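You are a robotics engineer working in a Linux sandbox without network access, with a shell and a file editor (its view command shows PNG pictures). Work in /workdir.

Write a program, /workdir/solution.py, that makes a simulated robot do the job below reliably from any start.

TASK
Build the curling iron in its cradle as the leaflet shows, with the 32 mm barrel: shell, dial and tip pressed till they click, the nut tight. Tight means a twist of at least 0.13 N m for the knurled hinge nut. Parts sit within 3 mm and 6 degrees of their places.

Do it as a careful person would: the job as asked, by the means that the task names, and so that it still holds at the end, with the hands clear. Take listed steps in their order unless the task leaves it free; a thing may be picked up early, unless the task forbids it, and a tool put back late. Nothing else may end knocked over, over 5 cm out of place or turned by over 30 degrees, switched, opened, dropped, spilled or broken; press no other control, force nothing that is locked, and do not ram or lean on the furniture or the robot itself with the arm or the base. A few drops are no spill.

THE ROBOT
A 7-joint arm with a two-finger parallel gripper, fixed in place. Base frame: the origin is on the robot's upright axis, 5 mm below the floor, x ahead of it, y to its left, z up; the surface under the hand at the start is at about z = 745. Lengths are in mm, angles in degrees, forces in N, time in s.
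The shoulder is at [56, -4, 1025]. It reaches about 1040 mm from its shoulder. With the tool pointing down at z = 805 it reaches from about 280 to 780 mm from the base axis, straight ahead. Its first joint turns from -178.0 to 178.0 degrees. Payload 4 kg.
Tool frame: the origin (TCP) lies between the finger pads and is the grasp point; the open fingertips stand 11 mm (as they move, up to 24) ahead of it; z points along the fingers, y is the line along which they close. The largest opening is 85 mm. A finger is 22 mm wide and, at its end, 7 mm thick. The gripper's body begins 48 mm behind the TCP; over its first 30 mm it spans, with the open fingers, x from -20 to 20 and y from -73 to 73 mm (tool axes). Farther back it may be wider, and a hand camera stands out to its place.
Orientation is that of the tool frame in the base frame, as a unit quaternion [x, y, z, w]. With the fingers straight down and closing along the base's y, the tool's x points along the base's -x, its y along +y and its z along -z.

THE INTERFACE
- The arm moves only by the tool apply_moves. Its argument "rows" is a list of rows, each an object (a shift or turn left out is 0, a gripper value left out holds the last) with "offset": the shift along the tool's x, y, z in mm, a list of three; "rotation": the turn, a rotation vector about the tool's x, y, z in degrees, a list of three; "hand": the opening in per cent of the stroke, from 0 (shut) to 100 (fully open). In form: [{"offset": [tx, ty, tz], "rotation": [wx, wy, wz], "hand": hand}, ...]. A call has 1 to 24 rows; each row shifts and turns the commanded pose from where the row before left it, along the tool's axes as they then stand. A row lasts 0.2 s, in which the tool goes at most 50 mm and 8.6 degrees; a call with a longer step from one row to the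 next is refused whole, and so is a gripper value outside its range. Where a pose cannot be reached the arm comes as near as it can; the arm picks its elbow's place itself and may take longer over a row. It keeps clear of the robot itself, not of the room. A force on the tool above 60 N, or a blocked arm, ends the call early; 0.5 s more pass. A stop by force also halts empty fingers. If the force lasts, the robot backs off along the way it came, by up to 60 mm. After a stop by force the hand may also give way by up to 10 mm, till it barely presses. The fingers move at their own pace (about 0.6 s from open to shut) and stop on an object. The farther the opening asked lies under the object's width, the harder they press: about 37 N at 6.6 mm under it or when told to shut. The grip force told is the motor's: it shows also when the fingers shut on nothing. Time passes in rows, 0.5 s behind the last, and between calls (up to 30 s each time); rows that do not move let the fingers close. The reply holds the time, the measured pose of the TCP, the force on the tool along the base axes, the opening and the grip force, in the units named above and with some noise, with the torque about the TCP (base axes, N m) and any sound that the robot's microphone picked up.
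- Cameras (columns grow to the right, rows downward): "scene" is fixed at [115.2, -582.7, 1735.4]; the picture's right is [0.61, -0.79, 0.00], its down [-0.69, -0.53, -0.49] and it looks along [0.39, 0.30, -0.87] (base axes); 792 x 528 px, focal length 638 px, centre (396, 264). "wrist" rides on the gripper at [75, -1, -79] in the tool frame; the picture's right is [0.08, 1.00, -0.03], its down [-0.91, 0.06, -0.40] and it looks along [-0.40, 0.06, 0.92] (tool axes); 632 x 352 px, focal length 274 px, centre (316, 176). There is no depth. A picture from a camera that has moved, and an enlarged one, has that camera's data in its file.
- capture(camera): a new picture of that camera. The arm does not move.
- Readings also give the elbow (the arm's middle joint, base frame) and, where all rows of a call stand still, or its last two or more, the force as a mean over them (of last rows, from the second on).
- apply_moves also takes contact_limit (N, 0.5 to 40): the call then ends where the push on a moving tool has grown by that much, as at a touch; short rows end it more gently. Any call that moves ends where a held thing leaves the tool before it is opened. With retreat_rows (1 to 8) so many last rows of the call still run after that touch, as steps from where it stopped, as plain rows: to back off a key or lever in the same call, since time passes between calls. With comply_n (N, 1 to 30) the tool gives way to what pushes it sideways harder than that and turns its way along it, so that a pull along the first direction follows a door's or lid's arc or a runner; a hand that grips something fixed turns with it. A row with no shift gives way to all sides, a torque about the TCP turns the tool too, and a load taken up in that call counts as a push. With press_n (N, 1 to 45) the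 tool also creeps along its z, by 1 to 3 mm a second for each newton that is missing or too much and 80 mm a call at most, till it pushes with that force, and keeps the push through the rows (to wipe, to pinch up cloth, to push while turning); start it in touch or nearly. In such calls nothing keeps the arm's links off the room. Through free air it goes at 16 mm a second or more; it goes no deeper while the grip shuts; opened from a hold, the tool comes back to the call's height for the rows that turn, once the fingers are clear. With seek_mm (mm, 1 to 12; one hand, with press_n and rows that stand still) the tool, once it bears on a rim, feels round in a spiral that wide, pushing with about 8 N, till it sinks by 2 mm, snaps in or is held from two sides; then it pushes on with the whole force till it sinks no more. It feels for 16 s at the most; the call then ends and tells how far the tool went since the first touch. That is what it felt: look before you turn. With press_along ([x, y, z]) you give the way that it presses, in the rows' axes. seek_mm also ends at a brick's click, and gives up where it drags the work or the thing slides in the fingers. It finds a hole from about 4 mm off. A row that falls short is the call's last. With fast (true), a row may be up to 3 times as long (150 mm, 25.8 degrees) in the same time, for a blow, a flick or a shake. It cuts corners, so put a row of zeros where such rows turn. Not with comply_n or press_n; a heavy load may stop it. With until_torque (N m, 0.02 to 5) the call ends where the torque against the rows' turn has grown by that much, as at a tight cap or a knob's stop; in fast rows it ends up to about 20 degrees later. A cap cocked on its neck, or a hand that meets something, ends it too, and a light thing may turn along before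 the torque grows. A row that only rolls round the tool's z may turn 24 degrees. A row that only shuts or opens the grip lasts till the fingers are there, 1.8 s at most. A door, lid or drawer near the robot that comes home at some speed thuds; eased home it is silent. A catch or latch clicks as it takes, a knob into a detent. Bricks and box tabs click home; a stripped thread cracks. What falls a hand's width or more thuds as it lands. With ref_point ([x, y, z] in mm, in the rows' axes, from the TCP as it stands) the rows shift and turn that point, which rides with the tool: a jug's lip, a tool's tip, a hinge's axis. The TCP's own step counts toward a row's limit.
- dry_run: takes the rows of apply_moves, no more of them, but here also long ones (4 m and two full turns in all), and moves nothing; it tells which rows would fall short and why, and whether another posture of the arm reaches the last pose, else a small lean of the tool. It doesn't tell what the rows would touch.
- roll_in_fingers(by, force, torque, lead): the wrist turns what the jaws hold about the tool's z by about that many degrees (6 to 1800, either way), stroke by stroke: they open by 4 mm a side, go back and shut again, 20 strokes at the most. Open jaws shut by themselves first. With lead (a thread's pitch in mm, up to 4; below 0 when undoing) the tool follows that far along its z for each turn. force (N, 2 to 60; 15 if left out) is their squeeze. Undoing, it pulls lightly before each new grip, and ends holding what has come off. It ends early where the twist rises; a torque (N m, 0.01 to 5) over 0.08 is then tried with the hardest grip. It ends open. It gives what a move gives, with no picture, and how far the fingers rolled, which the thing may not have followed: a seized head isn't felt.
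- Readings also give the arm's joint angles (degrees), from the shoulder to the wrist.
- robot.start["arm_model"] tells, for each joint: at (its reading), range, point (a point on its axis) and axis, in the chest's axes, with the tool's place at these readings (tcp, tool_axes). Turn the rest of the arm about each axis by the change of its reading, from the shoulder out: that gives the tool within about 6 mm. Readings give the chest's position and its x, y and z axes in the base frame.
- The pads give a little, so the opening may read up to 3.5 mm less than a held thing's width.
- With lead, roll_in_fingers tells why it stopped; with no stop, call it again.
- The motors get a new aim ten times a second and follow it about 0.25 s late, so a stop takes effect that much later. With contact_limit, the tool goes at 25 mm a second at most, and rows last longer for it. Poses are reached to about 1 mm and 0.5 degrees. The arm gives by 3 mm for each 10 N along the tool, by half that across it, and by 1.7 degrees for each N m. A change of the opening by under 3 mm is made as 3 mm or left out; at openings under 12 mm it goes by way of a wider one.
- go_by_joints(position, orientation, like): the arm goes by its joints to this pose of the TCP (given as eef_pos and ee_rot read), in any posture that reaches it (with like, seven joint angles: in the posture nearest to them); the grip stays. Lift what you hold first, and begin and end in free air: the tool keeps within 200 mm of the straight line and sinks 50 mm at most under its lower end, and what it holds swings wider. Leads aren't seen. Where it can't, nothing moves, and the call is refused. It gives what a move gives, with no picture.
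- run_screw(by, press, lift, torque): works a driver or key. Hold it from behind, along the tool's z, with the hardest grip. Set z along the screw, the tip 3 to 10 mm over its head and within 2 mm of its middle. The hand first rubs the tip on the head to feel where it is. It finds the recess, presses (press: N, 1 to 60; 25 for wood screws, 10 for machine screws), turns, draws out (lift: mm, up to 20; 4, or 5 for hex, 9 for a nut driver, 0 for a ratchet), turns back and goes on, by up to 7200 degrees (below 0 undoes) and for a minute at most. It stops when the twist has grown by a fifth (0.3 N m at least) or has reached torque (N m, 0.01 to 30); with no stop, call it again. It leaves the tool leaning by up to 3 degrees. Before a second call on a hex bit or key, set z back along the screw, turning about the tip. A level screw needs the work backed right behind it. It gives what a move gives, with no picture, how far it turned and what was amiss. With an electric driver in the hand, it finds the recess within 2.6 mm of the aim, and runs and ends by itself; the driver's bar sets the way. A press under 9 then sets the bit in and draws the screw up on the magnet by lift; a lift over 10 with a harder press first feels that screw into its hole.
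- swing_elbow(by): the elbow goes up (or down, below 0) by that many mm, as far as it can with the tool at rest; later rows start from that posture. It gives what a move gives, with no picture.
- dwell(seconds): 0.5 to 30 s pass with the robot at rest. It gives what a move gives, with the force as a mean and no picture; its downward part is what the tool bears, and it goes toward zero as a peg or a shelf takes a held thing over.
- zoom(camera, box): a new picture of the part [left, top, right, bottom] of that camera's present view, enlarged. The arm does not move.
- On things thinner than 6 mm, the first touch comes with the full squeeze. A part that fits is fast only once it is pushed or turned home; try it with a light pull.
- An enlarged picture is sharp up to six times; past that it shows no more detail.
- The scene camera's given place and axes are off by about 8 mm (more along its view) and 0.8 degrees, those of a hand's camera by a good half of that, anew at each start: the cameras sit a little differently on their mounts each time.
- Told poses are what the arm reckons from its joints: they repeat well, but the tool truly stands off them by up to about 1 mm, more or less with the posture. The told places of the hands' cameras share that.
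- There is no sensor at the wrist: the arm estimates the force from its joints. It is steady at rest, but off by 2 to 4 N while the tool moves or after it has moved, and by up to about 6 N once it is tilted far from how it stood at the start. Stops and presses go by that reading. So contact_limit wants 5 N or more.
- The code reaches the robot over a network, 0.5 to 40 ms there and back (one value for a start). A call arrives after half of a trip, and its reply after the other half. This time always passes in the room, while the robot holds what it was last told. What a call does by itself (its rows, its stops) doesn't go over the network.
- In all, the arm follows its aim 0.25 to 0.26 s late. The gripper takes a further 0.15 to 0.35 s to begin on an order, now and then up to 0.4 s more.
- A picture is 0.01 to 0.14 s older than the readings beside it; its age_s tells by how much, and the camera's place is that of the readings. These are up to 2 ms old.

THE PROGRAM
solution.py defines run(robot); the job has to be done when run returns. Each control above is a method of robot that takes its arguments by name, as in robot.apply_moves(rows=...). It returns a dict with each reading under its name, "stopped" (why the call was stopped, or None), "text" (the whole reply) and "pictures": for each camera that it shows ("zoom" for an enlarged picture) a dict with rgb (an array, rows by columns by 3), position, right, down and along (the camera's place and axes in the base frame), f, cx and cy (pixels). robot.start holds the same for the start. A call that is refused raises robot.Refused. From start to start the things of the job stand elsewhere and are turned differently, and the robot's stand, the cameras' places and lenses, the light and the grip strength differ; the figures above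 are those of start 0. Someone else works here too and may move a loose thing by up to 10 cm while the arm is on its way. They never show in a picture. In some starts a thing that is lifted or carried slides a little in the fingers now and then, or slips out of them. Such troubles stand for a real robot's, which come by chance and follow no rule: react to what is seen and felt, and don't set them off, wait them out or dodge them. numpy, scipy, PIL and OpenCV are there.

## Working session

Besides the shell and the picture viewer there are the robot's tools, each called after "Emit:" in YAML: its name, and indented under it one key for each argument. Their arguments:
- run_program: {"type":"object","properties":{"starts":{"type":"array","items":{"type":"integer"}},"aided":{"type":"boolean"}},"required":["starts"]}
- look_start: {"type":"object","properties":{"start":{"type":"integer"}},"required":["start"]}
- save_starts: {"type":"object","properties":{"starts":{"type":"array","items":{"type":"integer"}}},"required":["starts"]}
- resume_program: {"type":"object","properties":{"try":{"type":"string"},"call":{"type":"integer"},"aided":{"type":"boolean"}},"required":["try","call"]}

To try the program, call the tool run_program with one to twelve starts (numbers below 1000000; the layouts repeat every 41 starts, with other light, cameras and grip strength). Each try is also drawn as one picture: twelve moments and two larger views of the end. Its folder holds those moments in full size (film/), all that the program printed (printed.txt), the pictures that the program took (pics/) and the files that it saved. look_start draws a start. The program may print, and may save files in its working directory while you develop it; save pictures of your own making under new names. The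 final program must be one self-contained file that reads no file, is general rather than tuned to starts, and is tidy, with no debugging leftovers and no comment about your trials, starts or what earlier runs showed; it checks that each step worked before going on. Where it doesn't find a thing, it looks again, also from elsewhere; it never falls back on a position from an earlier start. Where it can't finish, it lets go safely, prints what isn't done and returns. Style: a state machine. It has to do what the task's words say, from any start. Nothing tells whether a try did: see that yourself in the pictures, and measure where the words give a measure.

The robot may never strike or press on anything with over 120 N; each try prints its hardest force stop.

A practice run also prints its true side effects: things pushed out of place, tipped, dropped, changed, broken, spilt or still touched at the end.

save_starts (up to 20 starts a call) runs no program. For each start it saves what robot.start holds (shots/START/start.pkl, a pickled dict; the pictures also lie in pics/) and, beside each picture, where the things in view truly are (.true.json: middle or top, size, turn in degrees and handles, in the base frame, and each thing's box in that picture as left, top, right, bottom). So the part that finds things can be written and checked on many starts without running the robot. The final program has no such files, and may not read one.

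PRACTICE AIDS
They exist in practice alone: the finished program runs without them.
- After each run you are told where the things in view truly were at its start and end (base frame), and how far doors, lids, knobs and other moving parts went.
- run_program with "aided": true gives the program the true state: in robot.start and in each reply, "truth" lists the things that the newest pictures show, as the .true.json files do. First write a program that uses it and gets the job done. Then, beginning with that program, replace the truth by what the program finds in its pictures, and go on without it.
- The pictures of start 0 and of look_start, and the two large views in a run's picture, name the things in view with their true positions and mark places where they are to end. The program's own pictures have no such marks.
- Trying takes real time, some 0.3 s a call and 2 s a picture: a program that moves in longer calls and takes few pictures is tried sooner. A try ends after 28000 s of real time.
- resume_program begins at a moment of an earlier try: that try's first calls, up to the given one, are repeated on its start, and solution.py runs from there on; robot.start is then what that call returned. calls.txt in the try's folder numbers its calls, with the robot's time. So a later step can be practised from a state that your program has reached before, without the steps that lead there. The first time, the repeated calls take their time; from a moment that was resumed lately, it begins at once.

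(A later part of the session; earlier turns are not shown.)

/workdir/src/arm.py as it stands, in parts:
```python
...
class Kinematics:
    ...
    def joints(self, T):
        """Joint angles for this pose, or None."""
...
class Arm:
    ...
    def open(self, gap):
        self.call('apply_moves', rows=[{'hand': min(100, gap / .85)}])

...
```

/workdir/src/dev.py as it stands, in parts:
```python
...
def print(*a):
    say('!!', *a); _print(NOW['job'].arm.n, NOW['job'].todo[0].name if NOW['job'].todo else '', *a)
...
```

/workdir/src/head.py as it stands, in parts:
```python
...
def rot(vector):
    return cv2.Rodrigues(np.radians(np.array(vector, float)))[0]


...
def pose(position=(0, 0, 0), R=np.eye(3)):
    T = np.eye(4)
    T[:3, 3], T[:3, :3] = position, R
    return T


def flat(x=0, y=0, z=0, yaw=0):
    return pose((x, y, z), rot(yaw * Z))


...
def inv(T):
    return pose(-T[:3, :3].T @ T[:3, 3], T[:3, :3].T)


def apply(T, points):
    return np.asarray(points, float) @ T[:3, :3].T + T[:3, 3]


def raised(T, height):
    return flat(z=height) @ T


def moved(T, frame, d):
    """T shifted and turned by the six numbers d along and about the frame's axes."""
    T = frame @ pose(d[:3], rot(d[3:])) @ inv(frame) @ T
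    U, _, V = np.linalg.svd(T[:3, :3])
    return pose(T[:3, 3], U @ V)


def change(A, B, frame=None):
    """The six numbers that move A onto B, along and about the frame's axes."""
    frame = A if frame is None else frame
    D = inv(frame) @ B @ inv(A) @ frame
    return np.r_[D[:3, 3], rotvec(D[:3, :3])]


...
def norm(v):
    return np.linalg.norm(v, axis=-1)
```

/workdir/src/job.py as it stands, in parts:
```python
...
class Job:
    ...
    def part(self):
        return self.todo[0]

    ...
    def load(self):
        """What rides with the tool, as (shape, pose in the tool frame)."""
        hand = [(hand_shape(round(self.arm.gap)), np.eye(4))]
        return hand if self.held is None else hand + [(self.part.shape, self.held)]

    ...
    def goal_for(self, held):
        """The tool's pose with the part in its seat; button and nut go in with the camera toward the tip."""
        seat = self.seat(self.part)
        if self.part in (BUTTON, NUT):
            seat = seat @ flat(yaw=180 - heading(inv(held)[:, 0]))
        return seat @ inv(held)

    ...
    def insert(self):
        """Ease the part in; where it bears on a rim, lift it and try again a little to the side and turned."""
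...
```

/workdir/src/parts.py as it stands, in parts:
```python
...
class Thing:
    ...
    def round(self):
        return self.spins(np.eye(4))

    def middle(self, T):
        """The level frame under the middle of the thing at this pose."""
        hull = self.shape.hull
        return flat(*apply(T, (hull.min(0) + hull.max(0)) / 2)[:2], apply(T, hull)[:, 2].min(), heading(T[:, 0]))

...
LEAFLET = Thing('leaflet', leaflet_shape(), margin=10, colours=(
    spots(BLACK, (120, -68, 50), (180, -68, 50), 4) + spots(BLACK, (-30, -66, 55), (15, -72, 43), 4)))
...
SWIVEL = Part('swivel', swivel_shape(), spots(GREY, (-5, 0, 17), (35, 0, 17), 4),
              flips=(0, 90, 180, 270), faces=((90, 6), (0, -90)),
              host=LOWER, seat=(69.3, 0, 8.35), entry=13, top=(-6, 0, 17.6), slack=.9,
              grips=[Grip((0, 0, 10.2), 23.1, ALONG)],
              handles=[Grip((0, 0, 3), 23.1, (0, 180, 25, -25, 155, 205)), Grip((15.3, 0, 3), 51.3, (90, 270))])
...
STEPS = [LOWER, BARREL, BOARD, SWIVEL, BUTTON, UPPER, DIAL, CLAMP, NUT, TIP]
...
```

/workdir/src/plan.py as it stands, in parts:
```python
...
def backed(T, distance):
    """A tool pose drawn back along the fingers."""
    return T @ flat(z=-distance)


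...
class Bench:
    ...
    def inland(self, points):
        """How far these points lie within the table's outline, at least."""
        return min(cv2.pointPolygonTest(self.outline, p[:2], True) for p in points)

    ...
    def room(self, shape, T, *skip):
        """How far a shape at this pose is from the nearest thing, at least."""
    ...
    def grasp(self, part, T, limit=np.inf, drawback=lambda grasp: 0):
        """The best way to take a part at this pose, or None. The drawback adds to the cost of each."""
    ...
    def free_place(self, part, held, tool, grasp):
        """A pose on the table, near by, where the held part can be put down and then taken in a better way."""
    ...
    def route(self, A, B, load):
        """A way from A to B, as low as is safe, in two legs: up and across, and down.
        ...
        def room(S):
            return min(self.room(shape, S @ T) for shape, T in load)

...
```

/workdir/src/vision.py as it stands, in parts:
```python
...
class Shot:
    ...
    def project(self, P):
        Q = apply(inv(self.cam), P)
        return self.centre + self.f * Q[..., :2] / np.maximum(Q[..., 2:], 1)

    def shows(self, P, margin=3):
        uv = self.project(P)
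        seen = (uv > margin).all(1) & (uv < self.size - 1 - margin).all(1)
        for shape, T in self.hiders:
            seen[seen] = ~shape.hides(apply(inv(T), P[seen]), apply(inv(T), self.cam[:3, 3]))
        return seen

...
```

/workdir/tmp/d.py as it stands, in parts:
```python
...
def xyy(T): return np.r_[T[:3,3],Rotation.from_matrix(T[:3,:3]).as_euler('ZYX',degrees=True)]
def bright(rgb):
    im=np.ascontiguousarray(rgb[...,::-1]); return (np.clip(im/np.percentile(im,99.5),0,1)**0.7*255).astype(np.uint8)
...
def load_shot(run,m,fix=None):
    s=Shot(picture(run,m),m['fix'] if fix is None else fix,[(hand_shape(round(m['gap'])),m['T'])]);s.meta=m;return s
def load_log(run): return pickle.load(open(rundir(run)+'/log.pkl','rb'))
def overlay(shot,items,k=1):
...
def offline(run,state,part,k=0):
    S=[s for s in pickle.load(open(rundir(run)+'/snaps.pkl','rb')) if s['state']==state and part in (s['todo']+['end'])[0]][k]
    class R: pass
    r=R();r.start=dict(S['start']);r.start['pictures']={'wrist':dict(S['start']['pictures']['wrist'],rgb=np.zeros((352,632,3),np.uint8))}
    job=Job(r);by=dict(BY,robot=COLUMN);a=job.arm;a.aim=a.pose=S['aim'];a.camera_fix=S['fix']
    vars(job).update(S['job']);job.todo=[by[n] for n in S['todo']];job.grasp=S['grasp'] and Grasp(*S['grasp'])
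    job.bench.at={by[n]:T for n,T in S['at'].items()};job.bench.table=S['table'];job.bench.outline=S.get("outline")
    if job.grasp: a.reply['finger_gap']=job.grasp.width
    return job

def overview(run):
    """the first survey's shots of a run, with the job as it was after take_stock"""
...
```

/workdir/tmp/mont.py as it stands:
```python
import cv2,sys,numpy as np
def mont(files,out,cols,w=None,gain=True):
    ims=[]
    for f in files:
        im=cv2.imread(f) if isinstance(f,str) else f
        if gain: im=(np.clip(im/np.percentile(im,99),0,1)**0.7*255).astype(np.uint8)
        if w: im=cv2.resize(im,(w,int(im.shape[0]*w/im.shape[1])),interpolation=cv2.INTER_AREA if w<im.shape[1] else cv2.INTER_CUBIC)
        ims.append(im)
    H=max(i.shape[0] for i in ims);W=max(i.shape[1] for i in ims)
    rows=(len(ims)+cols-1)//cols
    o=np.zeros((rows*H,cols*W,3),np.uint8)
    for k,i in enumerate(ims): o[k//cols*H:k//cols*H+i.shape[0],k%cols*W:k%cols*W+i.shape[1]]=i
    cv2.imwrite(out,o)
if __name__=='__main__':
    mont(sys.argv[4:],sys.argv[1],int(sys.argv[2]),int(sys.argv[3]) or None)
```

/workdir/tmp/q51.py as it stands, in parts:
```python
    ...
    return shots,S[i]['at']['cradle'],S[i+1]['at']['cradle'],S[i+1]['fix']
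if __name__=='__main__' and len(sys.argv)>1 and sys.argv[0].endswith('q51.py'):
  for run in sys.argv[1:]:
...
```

```bash
cd /workdir && cat > tmp/q61.py <<'EOF'
exec(open('/workdir/tmp/d.py').read())
run='067_31'
j=offline(run,'approach','swivel');b=j.bench
o=overview(run)
ims=[]
for s in o.overview:
    s.cam=s.told@j.arm.camera_fix
    if s.shows(apply(b.at[LEAFLET],[(210,-96,0)])).any():
        im=cv2.resize(bright(s.rgb),None,fx=2,fy=2)
        for k in (-1,1):
          uv=s.project(apply(b.at[LEAFLET],[(-k*210,-96.5,0),(k*210,-96.5,0),(k*210,-96.5+151.5*.6,265*.6)]))*2+.5
          cv2.polylines(im,[np.int32(uv)],False,(0,0,255),1)
        ims.append(im)
for e in load_log(run):
    if e['name']=='swivel' and e['share']>.7:
        s=load_shot(run,e['shots'][0]);im=cv2.resize(overlay(s,[(SWIVEL.shape,e['T'])]),None,fx=2,fy=2);k=1
        uv=s.project(apply(b.at[LEAFLET],[(100,-96.5,0),(k*210,-96.5,0),(k*210,-96.5+151.5*.3,265*.3)]))*2+.5
        cv2.polylines(im,[np.int32(uv)],False,(0,0,255),1);ims.insert(0,im);break
print(len(ims));mont(ims[:4],'/workdir/tmp/a.png',2,gain=False,w=800)
EOF
python3 tmp/q61.py; cat src/find.py
```

```text
4

# ---------------------------------------------------------------- finding things on the table

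BLACK, RED, BRASS, GREEN, BLUE, GREY = range(6)


def colours(rgb, span):
    """How much each pixel looks like each of the six colours; black is what is dark and narrower than the span."""
    r, g, b = np.log(rgb + 12).transpose(2, 0, 1)
    light = np.maximum(np.maximum(r, g), b)
    tint = light - np.minimum(np.minimum(r, g), b)
    dark = cv2.morphologyEx(light, cv2.MORPH_CLOSE, np.ones((span, span))) - light
    signs = [np.minimum(dark - .4, .6 - tint), r - g - .2, np.minimum(g - b - .1, .2 + r - g),
             np.minimum(g - r - .15, g - b), np.minimum(b - r - .3, b - g - .1), np.minimum(.45 - tint, .8 - dark)]
    return np.clip(np.stack(signs) * 4, 0, 1)


def table_outline(shots, cradle):
    """The outline of the table's top: of the largest patch that has the colour seen round the cradle."""
    x, y = np.meshgrid(np.arange(-400, 1200, 10.), np.arange(-1200, 900, 10.))
    ground = np.c_[x.ravel(), y.ravel(), np.full(x.size, cradle[2, 3])]
    weights = np.array([shot.shows(ground) / norm(ground - shot.cam[:3, 3]) ** 4 for shot in shots])[..., None]
    seen = np.array([shot.sample(shot.project(ground.reshape(*x.shape, 3)), 2).reshape(-1, 3) for shot in shots])
    r, g, b = np.log((weights * seen).sum(0) / (weights.sum(0) + 1e-20) + 12).T
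    tint = np.c_[r - g, b - g, g / 5]
    near = abs(CRADLE.shape.distance(apply(inv(cradle), ground)) - 40) < 30
    alike = np.uint8(norm(tint - np.median(tint[near], 0)) < .11).reshape(x.shape)
    patches = cv2.connectedComponents(cv2.morphologyEx(alike, cv2.MORPH_OPEN, np.ones((3, 3))))[1].ravel()
    return cv2.convexHull(np.float32(ground[patches == np.bincount(patches[patches > 0]).argmax(), :2]))


class Chart:
    """What a set of shots shows over a part of the table: colours and level edges, height by height."""

    CELL = 2        # mm
    RIM = 50        # cells of blank margin round a layer
    SPAN = 440      # how far from its camera a shot is used

    def __init__(self, shots, table, outline, corner, size):
        self.shots, self.table, self.outline, self.corner = shots, table, outline, np.array(corner, float)
        self.cells = tuple(int(s / self.CELL) for s in size)
        self.views, self.layers = [self._from_above(shot) for shot in shots], {}

    def _from_above(self, shot):
        """The colours, edges and weight that a shot gives to the table round its camera, as whole numbers."""
        eye = shot.cam[:3, 3]
        x, y = np.meshgrid(*[np.arange(-self.SPAN, self.SPAN, self.CELL)] * 2)
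        ground = np.dstack([x + eye[0], y + eye[1], 0 * x + self.table])
        rgb = shot.sample(shot.project(ground), .5)
        slope = [cv2.Sobel(np.log(rgb + 12), -1, i, 1 - i) for i in (1, 0)]
        edge = np.sum((slope[0] + 1j * slope[1]) ** 2, 2)
        edge /= cv2.dilate(abs(edge), np.ones((3, 3))) + .06
        sparse = ground[2::4, 2::4]
        steep = (eye[2] - self.table) / norm(sparse - eye)
        weight = shot.shows(sparse.reshape(-1, 3)).reshape(steep.shape) * steep ** 3
        weight = cv2.resize(cv2.erode(np.float32(1000 * weight), np.ones((3, 3))), x.shape)
        return eye, [np.int16(channel * weight) for channel in (*colours(rgb, 29), edge.real, edge.imag, 1)]

    def layer(self, height, step):
        """Six colours and eight directions of edges at one height, in per cent and in cells of the step."""
        if (height, step) not in self.layers:
            total = np.zeros((9, *self.cells[::-1]), np.int16)
            for eye, channels in self.views:
                scale = 1 - height / (eye[2] - self.table)
                warp = np.c_[scale * np.eye(2), (eye[:2] - scale * self.SPAN - self.corner) / self.CELL]
                for plane, channel in zip(total, channels):
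                    plane += cv2.warpAffine(channel, warp, self.cells)
            k, weight = step // self.CELL, np.float32(total[-1] + 200) / 100
            *tints, real, imag = [cv2.GaussianBlur(c / weight, (0, 0), .55 * k)[::k, ::k] for c in total[:-1]]
            edges = (k ** .6 * (real * np.cos(a) + imag * np.sin(a)) for a in np.arange(8) * np.pi / 4)
            self.layers[height, step] = [np.pad(np.int8(np.clip(c, -127, 127).round()), self.RIM)
                                         for c in chain(tints, edges)]
        return self.layers[height, step]

    def view_of(self, thing, T):
        """The shot that shows a thing at this pose best."""
        cloud = apply(T, thing.shape.cloud)
        return max(self.shots, key=lambda s: s.shows(cloud, 10).mean() / norm(s.cam[:3, 3] - cloud.mean(0)) ** .5)

    def candidates(self, thing, taken=(), face=np.eye(4), count=7):
        """The likeliest poses of a thing that rests like the face, where no (shape, pose) is taken."""
        eye = 1e5 * face[2, :3]
        P, D = thing.shape.edges(eye)
        P, D, hidden = apply(face, P), D @ face[:3, :3].T, thing.shape.hides(P, eye)
        level = np.flatnonzero((abs(D[:, 2]) < .5) & ~hidden & (P[:, 2] < 100))
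        level = level[::max(1, len(level) // 70)]
        radius = norm(P[:, :2]).max()
        step = 2 if radius < 60 else 4 if radius < 200 else 6
        rim = self.RIM
        tints, spots = zip(*thing.colours)
        points = np.vstack([P[level], apply(face, spots)])
        layers = [self.layer(int(round(z / 3 / step) * 3 * step), step) for z in points[:, 2]]
        ny, nx = np.array(layers[0][0].shape) - 2 * rim
        best, best_yaw = np.zeros((2, ny, nx), np.float32)
        for yaw in np.arange(0, 360, 360 if thing.spins(face) else np.degrees(1.4 * step / radius)):
            bins = 6 + np.round((heading(D[level].T) + 90 + yaw) / 22.5).astype(int) % 8
            cells = np.round(apply(flat(yaw=yaw), points)[:, :2] / step).astype(int) + rim
            sums = np.zeros((2, ny, nx), np.int16)
            for layer, channel, (x, y) in zip(layers, [*bins, *tints], cells):
                sums[int(channel < 6)] += layer[channel][y:y + ny, x:x + nx]
            score = sums[0] / np.float32(100 * len(level)) * (sums[1] / np.float32(100 * len(tints)) + .15)
            best_yaw[score > best] = yaw
            best = np.maximum(best, score)
        if self.outline is not None:
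            best *= cv2.fillConvexPoly(0 * best + .4, np.int32((self.outline - self.corner) / step), 1)
        found = []
        while best.max() > .03 and len(found) < count * (1 if any(fit.share > .55 for _, fit in found) else 3):
            y, x = np.unravel_index(best.argmax(), best.shape)
            T = flat(*self.corner + step * np.array([x, y]), self.table, best_yaw[y, x])
            if not covered(thing, T @ face, taken):
                fit = match(self.shots, thing, [T @ flat(yaw=yaw) @ face for yaw in thing.flips])
                found.append((best[y, x] * fit.share ** 2, fit))
            cv2.circle(best, (int(x), int(y)), 7, -1, -1)
        return [fit.pose for _, fit in sorted(found, key=lambda pair: -pair[0])]


def covered(thing, T, taken):
    """Whether much of a thing at this pose would lie in or under one of the taken (shape, pose)."""
    cloud = apply(T, thing.shape.cloud)
    cloud = (cloud + np.r_[cloud.mean(0)[:2], cloud[:, 2].min()] * (.1, .1, 2)) / (1.1, 1.1, 3)
    for shape, K in taken:
        local = apply(inv(K), cloud)
        if np.mean(shape.hides(local, 1e4 * K[2, :3]) | (shape.distance(local) < 0)) > .3:
            return True
    return False


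def match(shots, thing, poses):
    """The best fit of a thing that rests within a few mm of one of these poses; the first is the likeliest."""
    shots = [s for s in shots if s.shows(apply(poses[0], thing.shape.cloud)).mean() > .15]
    shots = sorted(shots, key=lambda s: norm((s.cam - poses[0])[:3, 3]) / s.f)[:3]
    fits = []
    for T in poses:
        level = flat(*T[:3, 3], heading(T[:, 0]))
        turn = 0 if thing.spins(T) else 280 / max(16, norm(thing.shape.hull[:, :2]).max())
        T = search(shots, thing.shape, T, (7, 6, 0, 0, 0, turn), level)
        fit = refine(shots, thing.shape, T, (3, 3, .2, 0, 0, turn), level)
        fits.append(fit._replace(share=fit.share * min(1, fit.count / 80)))
    return max(fits, key=lambda fit: .3 * np.log(fit.count * fit.share + 1)
               - (1 - fit.share) * (1 + .15 * (fit is not fits[0]) + .35 * (tilt(fit.pose) > 20)))


def match_perched(shots, thing, T):
    """Fits of a thing that lies about this pose on uneven ground, so that it may lean far."""
    middle, turn, fits = pose(thing.shape.cloud.mean(0)), min(15, 350 / norm(thing.shape.hull).max()), []
    spin = not thing.round
    for roll in range(-45, 46, 15):
        K = moved(T, T @ middle, (0, 0, 0, roll, 0, 0))
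        for reach in (1, .5):
            K = search(shots, thing.shape, K, reach * np.array([3, 8, 8, 0, 2 * turn, spin * turn]), K @ middle)
            fit = refine(shots, thing.shape, K, (5, 5, 5, 9, 5, 5 * spin), K @ middle, widths=(2, 1.2, .6))
            K = fit.pose
        fits.append(fit)
    return fits


def by_pointer(shot, T):
    """The dial's pose, turned so that the dark line on its top points along its -x."""
    angles = np.arange(0, 360, .5)
    rays = np.c_[np.cos(np.radians(angles)), np.sin(np.radians(angles)), 0 * angles]
    points = rays[:, None] * np.linspace(4, 8.5, 12)[:, None] + 14 * Z
    light = shot.sample(shot.project(apply(T, points)), 1).mean((1, 2))
    dip = np.roll(light, 30) + np.roll(light, -30) - 2 * light
    dip = sum(np.roll(dip, k) for k in range(-8, 9))
    line, rough = pointer_shape(), T @ flat(yaw=angles[dip.argmax()] + 180)
    fine = refine([shot], line, rough, (1, 1, 0, 0, 0, 10), widths=(.6, .3, .2)).pose
    return T @ flat(yaw=heading((inv(T) @ fine)[:, 0]))
```

View /workdir/tmp/a.png

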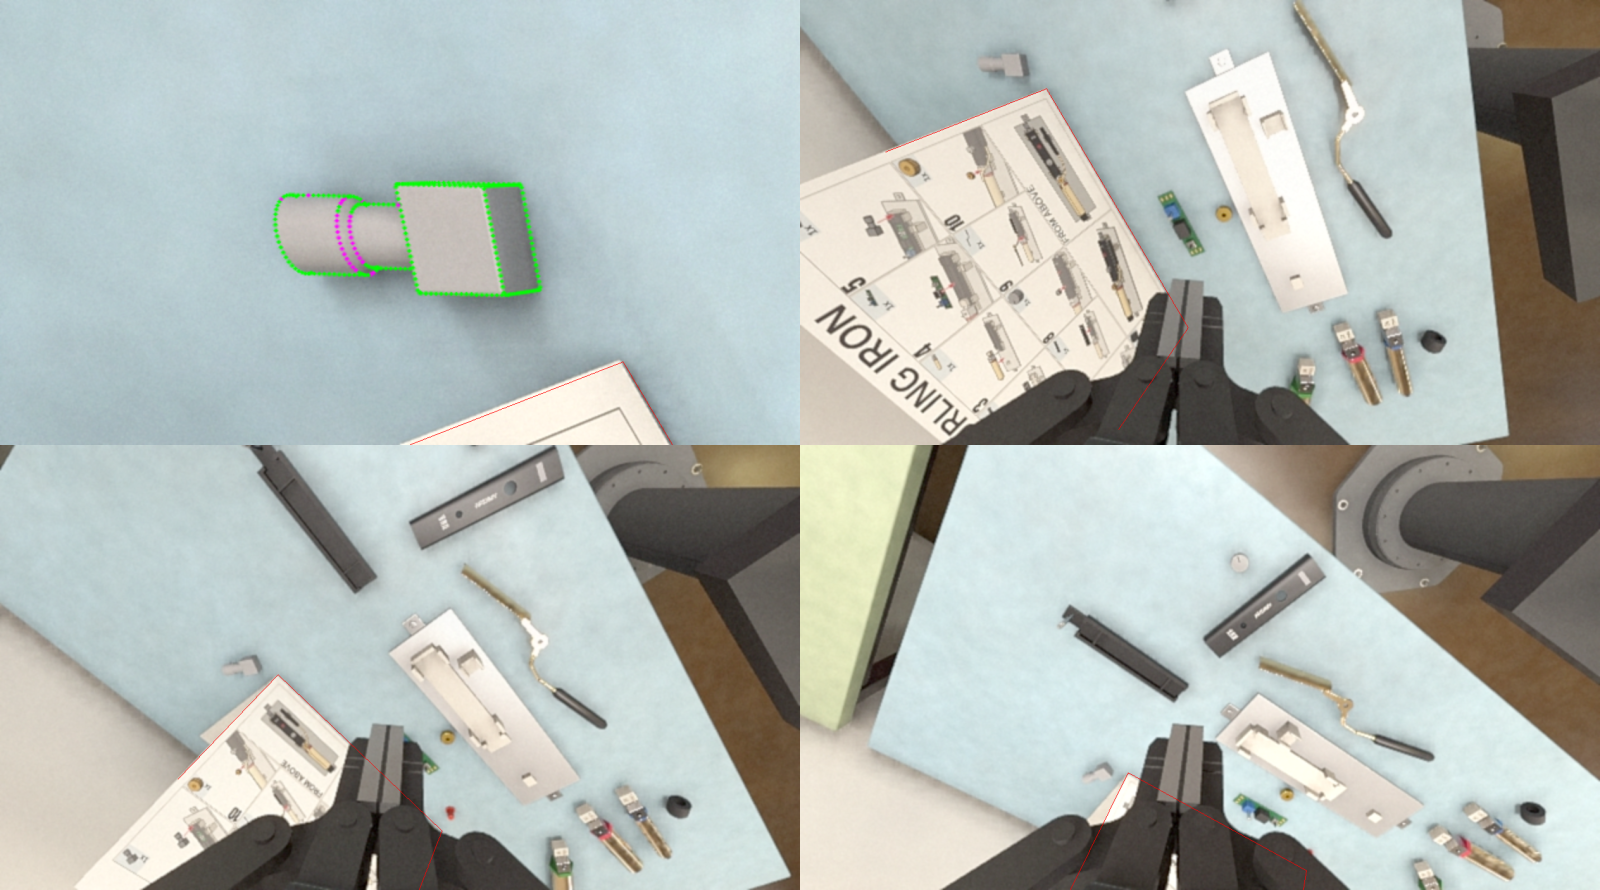

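```bash
cd /workdir && cat > tmp/q62.py <<'EOF'
exec(open('/workdir/tmp/d.py').read())
for d in sorted(glob.glob('/workdir/runs/06[2-7]_*')):
    if not os.path.exists(d+'/log.pkl'): continue
    run=os.path.basename(d).replace('start','')
    try: j=offline(run,'approach','lower')
    except Exception: continue
    b=j.bench
    t=[t for e in load_log(run) for t in e['truth'] or [] if t['name']=='leaflet']
    if not t: continue
    t=t[0];T=flat(*t['centre'][:2],b.table,t['yaw'])
    P=[(-210,-96.5,0),(210,-96.5,0)]
    print(run,change(T,b.at[LEAFLET]),(apply(inv(T)@b.at[LEAFLET],P)-P)[:,:2].ravel(),t['centre'],t['yaw'])
EOF
python3 tmp/q62.py; sed -n '/^def fit_alone/,/^def /p' src/vision.py; sed -n '/^class Shape/,/^class Shot/p' src/vision.py
```

```text
062_246 [-10.24   2.28  -0.02   0.    -0.    -0.11] [-10.42   2.68 -10.42   1.89] [846.0, -236.0, 877.0] -104.0
062_247 [-0.91  0.6   0.03  0.    0.    0.64] [ 0.18 -1.74  0.16  2.95] [752.0, -81.0, 873.0] -90.0
062_248 [ 0.4   1.53  0.04  0.    0.   -0.26] [-0.03  2.47 -0.04  0.59] [758.0, -151.0, 871.0] -82.0
062_249 [-3.82 -3.16  7.96 -0.   -0.    0.05] [-3.73 -3.36 -3.73 -2.97] [762.0, -442.0, 865.0] -121.0
062_250 [-0.41  2.37  0.01  0.    0.    0.33] [0.14 1.17 0.13 3.57] [578.0, -607.0, 871.0] -132.0
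062_251 [-0.65  0.23 -0.01  0.    0.    0.07] [-0.53 -0.03 -0.53  0.48] [641.0, -498.0, 878.0] -129.0
062_252 [-0.31 -0.24  0.02  0.    0.    0.66] [ 0.81 -2.64  0.78  2.17] [646.0, -366.0, 872.0] -118.0
062_253 [-0.72  1.06  0.15  0.    0.    0.44] [ 0.02 -0.54  0.01  2.66] [642.0, -520.0, 865.0] -123.0
062_254 [-1.04  2.47  0.15  0.    0.    0.18] [-0.74  1.82 -0.74  3.13] [666.0, -609.0, 873.0] -122.0
062_255 [-0.58  1.8   0.16  0.    0.    0.32] [-0.04  0.63 -0.04  2.98] [847.0, -129.0, 865.0] -113.0
062_256 [-0.7   2.6   0.14  0.    0.   -0.07] [-0.81  2.85 -0.81  2.34] [813.0, -428.0, 877.0] -123.0
062_257 [-0.45  1.01  0.03  0.    0.   -0.04] [-0.52  1.16 -0.52  0.85] [801.0, -104.0, 870.0] -88.0
063_249 [-1.7   1.66  0.12  0.    0.    0.03] [-1.65  1.55 -1.65  1.77] [762.0, -442.0, 865.0] -121.0
063_258 [-0.18  0.97  0.14  0.    0.    0.19] [0.15 0.26 0.15 1.69] [554.0, -610.0, 872.0] -138.0
063_259 [-0.76  0.25  0.08  0.    0.    0.45] [ 0.01 -1.39 -0.01  1.9 ] [723.0, 38.0, 876.0] -86.0
063_260 [-2.07  1.62 -0.03  0.    0.    0.04] [-2.    1.47 -2.    1.77] [785.0, -172.0, 871.0] -102.0
063_261 [-1.23  1.92  0.11  0.    0.    0.22] [-0.86  1.12 -0.86  2.72] [750.0, -470.0, 873.0] -125.0
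063_262 [0.8  0.63 0.22 0.   0.   0.39] [ 1.47 -0.81  1.46  2.08] [816.0, -368.0, 879.0] -117.0
063_263 [-0.63  0.25 -0.03  0.    0.   -0.17] [-0.91  0.86 -0.91 -0.35] [755.0, -182.0, 868.0] -103.0
063_264 [-6.83  0.73 -0.38  0.   -0.    0.24] [-6.43 -0.13 -6.43  1.6 ] [633.0, -471.0, 874.0] -136.0
063_265 [ 1.31 -1.2  -0.12  0.    0.   -0.19] [ 1.   -0.51  0.99 -1.89] [558.0, -534.0, 869.0] -126.0
063_266 [ 0.17  0.69  0.11  0.    0.   -0.31] [-0.36  1.84 -0.36 -0.46] [713.0, -465.0, 875.0] -115.0
063_267 [-1.89  2.87  0.08  0.    0.    0.24] [-1.49  1.98 -1.49  3.75] [625.0, -546.0, 876.0] -118.0
063_268 [-0.87  2.46  0.12  0.    0.    0.24] [-0.47  1.59 -0.48  3.33] [619.0, -572.0, 868.0] -141.0
064_266 [-0.72  0.91  0.08  0.    0.   -0.09] [-0.87  1.24 -0.88  0.58] [713.0, -465.0, 875.0] -115.0
064_269 [-7.53 -0.09 -0.31  0.   -0.    0.15] [-7.28 -0.64 -7.28  0.46] [640.0, -478.0, 873.0] -134.0
064_270 [-0.44  1.84 -0.03  0.    0.   -0.16] [-0.71  2.43 -0.71  1.26] [621.0, -585.0, 878.0] -131.0
064_271 [-1.1   0.17 -0.03  0.    0.   -0.2 ] [-1.44  0.92 -1.45 -0.58] [626.0, -493.0, 866.0] -136.0
064_272 [-0.83  1.62  0.09 -0.    0.    0.51] [ 0.04 -0.25  0.02  3.5 ] [600.0, -547.0, 869.0] -143.0
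064_273 [-0.29  1.42  0.06  0.    0.   -0.31] [-0.81  2.56 -0.82  0.28] [662.0, -443.0, 873.0] -127.0
064_287 [-0.59  0.32  0.09  0.    0.   -0.04] [-0.66  0.46 -0.66  0.18] [846.0, -236.0, 877.0] -104.0
064_288 [0.48 0.41 0.02 0.   0.   0.69] [ 1.65 -2.1   1.62  2.94] [752.0, -81.0, 873.0] -90.0
064_289 [-0.34  0.51  0.1   0.    0.   -0.26] [-0.77  1.46 -0.78 -0.44] [758.0, -151.0, 871.0] -82.0
064_290 [-1.91  0.99  0.11  0.    0.    0.04] [-1.85  0.85 -1.85  1.12] [762.0, -442.0, 865.0] -121.0
064_291 [-1.4   2.69  0.11  0.    0.    0.39] [-0.75  1.28 -0.76  4.11] [578.0, -607.0, 871.0] -132.0
064_292 [-2.26  1.1   0.07  0.    0.    0.24] [-1.85  0.23 -1.86  1.98] [641.0, -498.0, 878.0] -129.0
065_293 [0.41 0.19 0.1  0.   0.   0.66] [ 1.53 -2.21  1.51  2.6 ] [646.0, -366.0, 872.0] -118.0
065_294 [-0.22  1.07  0.02  0.    0.    0.58] [ 0.77 -1.06  0.75  3.2 ] [642.0, -520.0, 865.0] -123.0
065_295 [-1.32  1.62 -0.06  0.    0.    0.21] [-0.96  0.86 -0.97  2.38] [666.0, -609.0, 873.0] -122.0
065_296 [-0.08  2.5  -0.08  0.    0.    0.24] [0.32 1.62 0.32 3.38] [847.0, -129.0, 865.0] -113.0
065_297 [-2.45  3.23  0.08  0.    0.   -0.19] [-2.78  3.94 -2.78  2.52] [812.0, -429.0, 877.0] -123.0
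065_298 [-0.57  1.36  0.07  0.    0.    0.04] [-0.5   1.21 -0.5   1.51] [801.0, -104.0, 870.0] -88.0
065_299 [-0.55 -0.38 -0.08  0.    0.    0.3 ] [-0.04 -1.49 -0.04  0.72] [554.0, -610.0, 872.0] -138.0
065_300 [-0.88  0.05  0.17 -0.    0.    0.57] [ 0.09 -2.03  0.07  2.14] [723.0, 38.0, 876.0] -86.0
065_301 [-1.16 -0.5  -0.22  0.    0.   -0.01] [-1.17 -0.46 -1.17 -0.54] [785.0, -172.0, 871.0] -102.0
065_302 [-0.96  1.02  0.14  0.    0.    0.17] [-0.66  0.39 -0.67  1.65] [750.0, -470.0, 873.0] -125.0
065_303 [-0.24  1.5   0.21  0.    0.    0.52] [ 0.64 -0.4   0.62  3.4 ] [816.0, -368.0, 879.0] -117.0
065_329 [0.71 1.38 0.08 0.   0.   0.65] [ 1.82 -0.99  1.79  3.76] [752.0, -81.0, 873.0] -90.0
067_30 [-1.09  0.26 -0.    0.    0.    0.05] [-1.    0.07 -1.    0.45] [672.0, -417.0, 866.0] -120.0
067_31 [ 1.37  0.03 -0.02  0.    0.    0.28] [ 1.85 -0.99  1.84  1.05] [805.0, -235.0, 879.0] -96.0
067_39 [-0.16 -0.2   0.13 -0.    0.    0.14] [ 0.07 -0.71  0.07  0.32] [625.0, -688.0, 869.0] -134.0
def fit_alone(shot, shape, T):
    """The fit of a level thing in one shot, whose camera may be well off its given place."""
    fit = Fit(T, 0, 0, None)
    for reach in (2, 7, 16, 4):
        if fit.share < .93:
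            start = search([shot], shape, T if reach > 4 else fit.pose, reach * np.array([1, 1, 1, 0, 0, .1]))
            fit = max(refine([shot], shape, start, (9, 9, 9, 1, 1, 1), T), fit, key=lambda fit: fit.share)
    return fit


def calibrate(shots, shape, T, fix):
class Shape:
    """A rigid thing as convex solids with their edges, for matching against pictures."""

    def __init__(self, spacing=2.0):
        self.spacing = spacing
        self.solids, self.cones, self.corners = [], [], []
        self.points, self.tangents, self.sides = [], [], []
        self.ready = False

    def _edge(self, a, b, n1, n2):
        length = norm(b - a)
        if length > 1.4:
            n = max(1, int(length / self.spacing + .37))
            self.points += list(a + np.outer((np.arange(n) + .5) / n, b - a))
            self.tangents += [(b - a) / length] * n
            self.sides += [(n1, n2)] * n

    def prism(self, outline, lo, hi, axis=2, at=np.eye(4), edges=True):
        """A convex outline, drawn out from lo to hi along one axis."""
        ends = [apply(at, np.insert(np.array(outline, float), axis, h, 1)) for h in (lo, hi)]
        up, middle = at[:3, axis], ends[0].mean(0)
        normals = np.cross(np.roll(ends[0], -1, 0) - ends[0], up)
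        normals /= norm(normals)[:, None]
        normals *= np.sign((ends[0][0] - middle) @ normals[0])
        planes = [np.r_[n, n @ p] for n, p in zip(normals, ends[0])]
        self.solids.append(np.array(planes + [np.r_[-up, -up @ ends[0][0]], np.r_[up, up @ ends[1][0]]]))
        self.corners += [*ends[0], *ends[1]]
        for i in range(len(normals) if edges else 0):
            self._edge(ends[0][i], ends[1][i], normals[i], normals[i - 1])
            for end, n in zip(ends, (-up, up)):
                self._edge(end[i - 1], end[i], normals[i - 1], n)
        return self

    def box(self, x0, x1, y0, y1, z0, z1, **more):
        x0, x1, y0, y1 = *sorted((x0, x1)), *sorted((y0, y1))
        return self.prism([(x0, y0), (x1, y0), (x1, y1), (x0, y1)], z0, z1, **more)

    def ring(self, centre, axis, radius):
        """A circle that shows on a surface, such as the rim of a hole."""
        u, v = across(np.array(axis, float))
        n = max(12, int(2 * np.pi * radius / self.spacing + .37))
        for a in np.arange(n) * 2 * np.pi / n:
            self.points.append(np.array(centre) + radius * (np.cos(a) * u + np.sin(a) * v))
            self.tangents.append(np.cos(a) * v - np.sin(a) * u)
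            self.sides.append((np.zeros(3), np.zeros(3)))
        return self

    def line(self, *points):
        """A chain of edges that show on a surface."""
            self._edge(np.array(a, float), np.array(b, float), np.zeros(3), np.zeros(3))
        return self

    def mark(self, x0, x1, y0, y1, z):
        return self.line((x0, y0, z), (x1, y0, z), (x1, y1, z), (x0, y1, z), (x0, y0, z))

    def lathe(self, origin, axis, profile, rims=True):
        """A turned solid; the profile lists (distance along the axis, radius)."""
        origin, axis = np.array(origin, float), np.array(axis, float) / norm(axis)
        u, v = across(axis)
        a = np.arange(12) * np.pi / 6
        radial = np.outer(np.cos(a), u) + np.outer(np.sin(a), v)
        for (h0, r0), (h1, r1) in zip(profile, profile[1:]):
            if h1 > h0:
                normals = radial * (h1 - h0) + axis * (r0 - r1)
                normals /= norm(normals)[:, None]
                foot = origin + h0 * axis
                offsets = np.sum(normals * (foot + .965 * r0 * radial), 1)
                caps = [np.r_[-axis, -axis @ foot], np.r_[axis, axis @ foot + h1 - h0]]
                self.solids.append(np.vstack([np.c_[normals, offsets], caps]))
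                self.cones.append((origin, axis, h0, r0, h1, r1))
        for h, r in profile:
            self.corners += list(origin + h * axis + r * radial)
            if rims:
                self.ring(origin + h * axis, axis, r)
        return self

    def rod(self, a, b, radius):
        d = np.subtract(b, a)
        return self.lathe(a, d, [(0, radius), (norm(d), radius)], rims=False)

    def _finish(self):
        """Pack the solids, and drop edges that lie in a flat joint of two of them."""
        self.planes = np.tile([0., 0, 0, 1e6], (len(self.solids), max(map(len, self.solids)), 1))
        for slot, planes in zip(self.planes, self.solids):
            slot[:len(planes)] = planes
        self.corners, self.ready = np.array(self.corners), True
        self.points, self.tangents = np.reshape(self.points, (-1, 3)), np.reshape(self.tangents, (-1, 3))
        n1, n2 = np.reshape(self.sides, (-1, 2, 3)).transpose(1, 0, 2)
        lean = np.sum(n1 * n2, 1)[:, None]
        back1, back2 = n2 - lean * n1, n1 - lean * n2
        beyond = [self.distance(self.points + .2 * d) < 0 for d in (back1 - .5 * n1, back2 - .5 * n2, n1 + n2)]
        self.keep = ~((beyond[0] ^ beyond[1]) & ~beyond[2]) & (lean[:, 0] < .9)

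    @property
    def hull(self):
        """The corners of all solids."""
        if not self.ready:
            self._finish()
        return self.corners

    @cached_property
    def cloud(self):
        """Points on all corners and along the edges."""
        return np.vstack([self.hull, self.edges(1e4 * (Z + .01))[0][::3]])

    def distance(self, P):
        """How far these points lie outside the shape, at least; below 0 they lie inside."""
        if not self.ready:
            self._finish()
        beyond = P @ self.planes[..., :3].reshape(-1, 3).T - self.planes[..., 3].ravel()
        return beyond.reshape(len(P), *self.planes.shape[:2]).max(2).min(1)

    def hides(self, P, eye):
        """Which of these points the shape hides from the eye, all in its frame. A solid round the eye hides none."""
        if not self.ready:
            self._finish()
        N = self.planes[..., :3].reshape(-1, 3).astype(np.float32)
        room = (self.planes[..., 3].ravel() - .12 - N @ eye).astype(np.float32)
        rate = (P - eye).astype(np.float32) @ N.T
        rate[rate == 0] = 1e-9
        t = (room / rate).reshape(len(P), *self.planes.shape[:2])
        leaving = (rate > 0).reshape(t.shape)
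        entry = np.where(leaving, 0, t).max(2)
        return ((entry > 0) & (entry < np.where(leaving, t, 1).min(2))).any(1)

    def edges(self, eye):
        """Points and directions of all sharp edges and of the outlines seen from the eye."""
        if not self.ready:
            self._finish()
        P, D = [self.points[self.keep]], [self.tangents[self.keep]]
        for origin, axis, h0, r0, h1, r1 in self.cones:
            h = (eye - origin) @ axis
            u = eye - origin - h * axis
            c = (r0 + (r1 - r0) * (h - h0) / (h1 - h0)) / max(norm(u), 1e-6)
            if abs(c) < .95:
                u /= norm(u)
                n = max(1, int((h1 - h0) / self.spacing + .37))
                for side in (-1, 1):
                    w = c * u + side * np.sqrt(1 - c * c) * np.cross(axis, u)
                    a, b = origin + h0 * axis + r0 * w, origin + h1 * axis + r1 * w
                    P.append(a + np.outer((np.arange(n) + .5) / n, b - a))
                    D.append(np.tile((b - a) / norm(b - a), (n, 1)))
        return np.vstack(P), np.vstack(D)


def across(axis):
    u = np.cross(axis, (1, 0, 0) if abs(axis[0]) < .8 else (0, 1, 0))
    u /= norm(u)
    return u, np.cross(axis, u)


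# ---------------------------------------------------------------- pictures and matching

def camera_of(picture):
    axes = np.array([picture['right'], picture['down'], picture['along']]).T
    return pose(picture['position'], Rotation.from_matrix(axes).as_matrix())


class Shot:
```

```bash
cd /workdir && nproc && cat > tmp/q63.py <<'EOF'
# stress test of planning: part moved by up to 100 mm
import os;os.environ['OMP_NUM_THREADS']='1';os.environ['OPENBLAS_NUM_THREADS']='1'
exec(open('/workdir/tmp/d.py').read())
from multiprocessing import Pool
cv2.setNumThreads(0)
runs=[os.path.basename(d).replace('start','') for d in sorted(glob.glob('/workdir/runs/06[3457]_*')) if os.path.exists(d+'/log.pkl')]
def plan(j,part,T):
    b=j.bench;k=b.kinematics;b.at[part]=T;t0=time.process_time()
    g=j.grasp=b.grasp(part,T,drawback=j.drawback)
    if not g: return 'NOGRASP',0
    G=T@g.tool;j.held=None;j.arm.reply['finger_gap']=g.opening
    def q6(path): return min((k.joints(S) if k.joints(S) is not None else np.full(7,99))[5] for S in path)
    try:
        p=b.route(j.arm.aim,backed(G,90),j.load());m=q6(p[0]+p[1]+[G,raised(G,25)])
    except Trouble: return 'NOROUTE',0
    b.at.pop(part);j.held=inv(G)@T;j.arm.reply['finger_gap']=g.width;A=raised(G,25)
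    try:
        if g.final: B=raised(j.goal_for(j.held),50)
        else: B=raised(b.free_place(part,j.held,A,g)@inv(j.held),20)
    except Trouble: return 'NOPLACE',0
    try: p=b.route(A,B,j.load());m=min(m,q6(p[0]+p[1]+([] if g.final else [raised(B,-20),backed(raised(B,-20),60)])))
    except Trouble: return 'NOROUTE2',0
    return ('final' if g.final else 'handle')+(' SINGULAR' if m<8 else ''),(round(m),round(time.process_time()-t0))
def one(i):
    rng=np.random.default_rng(i);run=runs[i%len(runs)];part=STEPS[rng.integers(10)]
    try: j=offline(run,'approach',part.name)
    except IndexError: return
    b=j.bench
    if part not in b.at: return
    T0=b.at.pop(part)
    for _ in range(200):
        d=rng.uniform(40,100)*rot(rng.uniform(0,360)*Z)[:,0];c=pose(part.middle(T0)[:3,3])
        T=moved(T0,c,(*d,0,0,rng.uniform(-40,40)))
        if b.room(part.shape,T)>8 and b.inland(apply(T,part.shape.hull))>15: break
    else: return
    r=plan(j,part,T)
    return i,run,part.name,r,round(norm(T[:2,3]-b.kinematics.column[:2])),xyy(inv(b.at[LEAFLET])@T)[[0,1,3]].round()
if __name__=='__main__':
    from collections import Counter
    C=Counter()
    ids=eval(sys.argv[1])
    with Pool(os.cpu_count()) as P:
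        for r in P.imap_unordered(one,ids):
            if r:
                C[r[3][0]]+=1
                if r[3][0] not in('final','handle') or len(ids)<40: print(*r,flush=True)
    print(C)
EOF
time timeout 560 python3 tmp/q63.py 'range(800)'
```

```text
2
2 063_259 nut ('handle SINGULAR', (-15, 0)) 878 [521.  33.  53.]
38 067_39 board ('handle SINGULAR', (-34, 5)) 915 [ 405. -123.  178.]
27 065_296 lower shell ('handle SINGULAR', (-1, 10)) 880 [454.  60.   2.]
57 064_287 lower shell ('handle SINGULAR', (-2, 8)) 866 [404. -75. -27.]
116 067_39 board ('handle SINGULAR', (-31, 3)) 914 [ 315.  -72. -157.]
154 067_31 swivel ('NOGRASP', 0) 888 [290.  -1.  43.]
181 065_294 dial ('final SINGULAR', (8, 0)) 271 [ -58. -509.  144.]
226 065_300 nut ('handle SINGULAR', (-13, 0)) 910 [498.  89. 112.]
229 065_303 upper shell ('handle SINGULAR', (5, 0)) 849 [ 430. -105.   62.]
230 065_329 upper shell ('handle SINGULAR', (8, 0)) 855 [369.  29.  -0.]
373 064_291 upper shell ('handle SINGULAR', (-39, 1)) 885 [416. -80. -19.]
428 067_39 board ('handle SINGULAR', (-18, 4)) 904 [ 435. -158.  152.]
470 063_259 nut ('handle SINGULAR', (7, 0)) 826 [425.  36.  69.]
490 064_291 upper shell ('handle SINGULAR', (3, 0)) 872 [406. -89. -10.]
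495 065_296 lower shell ('handle SINGULAR', (7, 9)) 813 [460. -13.  48.]
622 067_31 swivel ('NOGRASP', 0) 847 [244. -22.  82.]
628 063_261 lower shell ('handle SINGULAR', (-12, 1)) 859 [ 319.  -36. -156.]
648 065_293 lower shell ('handle SINGULAR', (-18, 1)) 887 [ 385.   80. -104.]
647 064_292 lower shell ('handle SINGULAR', (-9, 2)) 911 [531. -43. 131.]
717 064_271 lower shell ('handle SINGULAR', (6, 1)) 868 [392.  58.  80.]
726 065_293 lower shell ('handle SINGULAR', (-28, 2)) 822 [ 278.   62. -108.]
791 063_268 lower shell ('handle SINGULAR', (7, 8)) 851 [326.  13. 174.]
Counter({'final': 626, 'handle': 119, 'handle SINGULAR': 19, 'NOGRASP': 2, 'final SINGULAR': 1})
real	2m49.874s
user	5m31.762s
sys	0m0.338s
```

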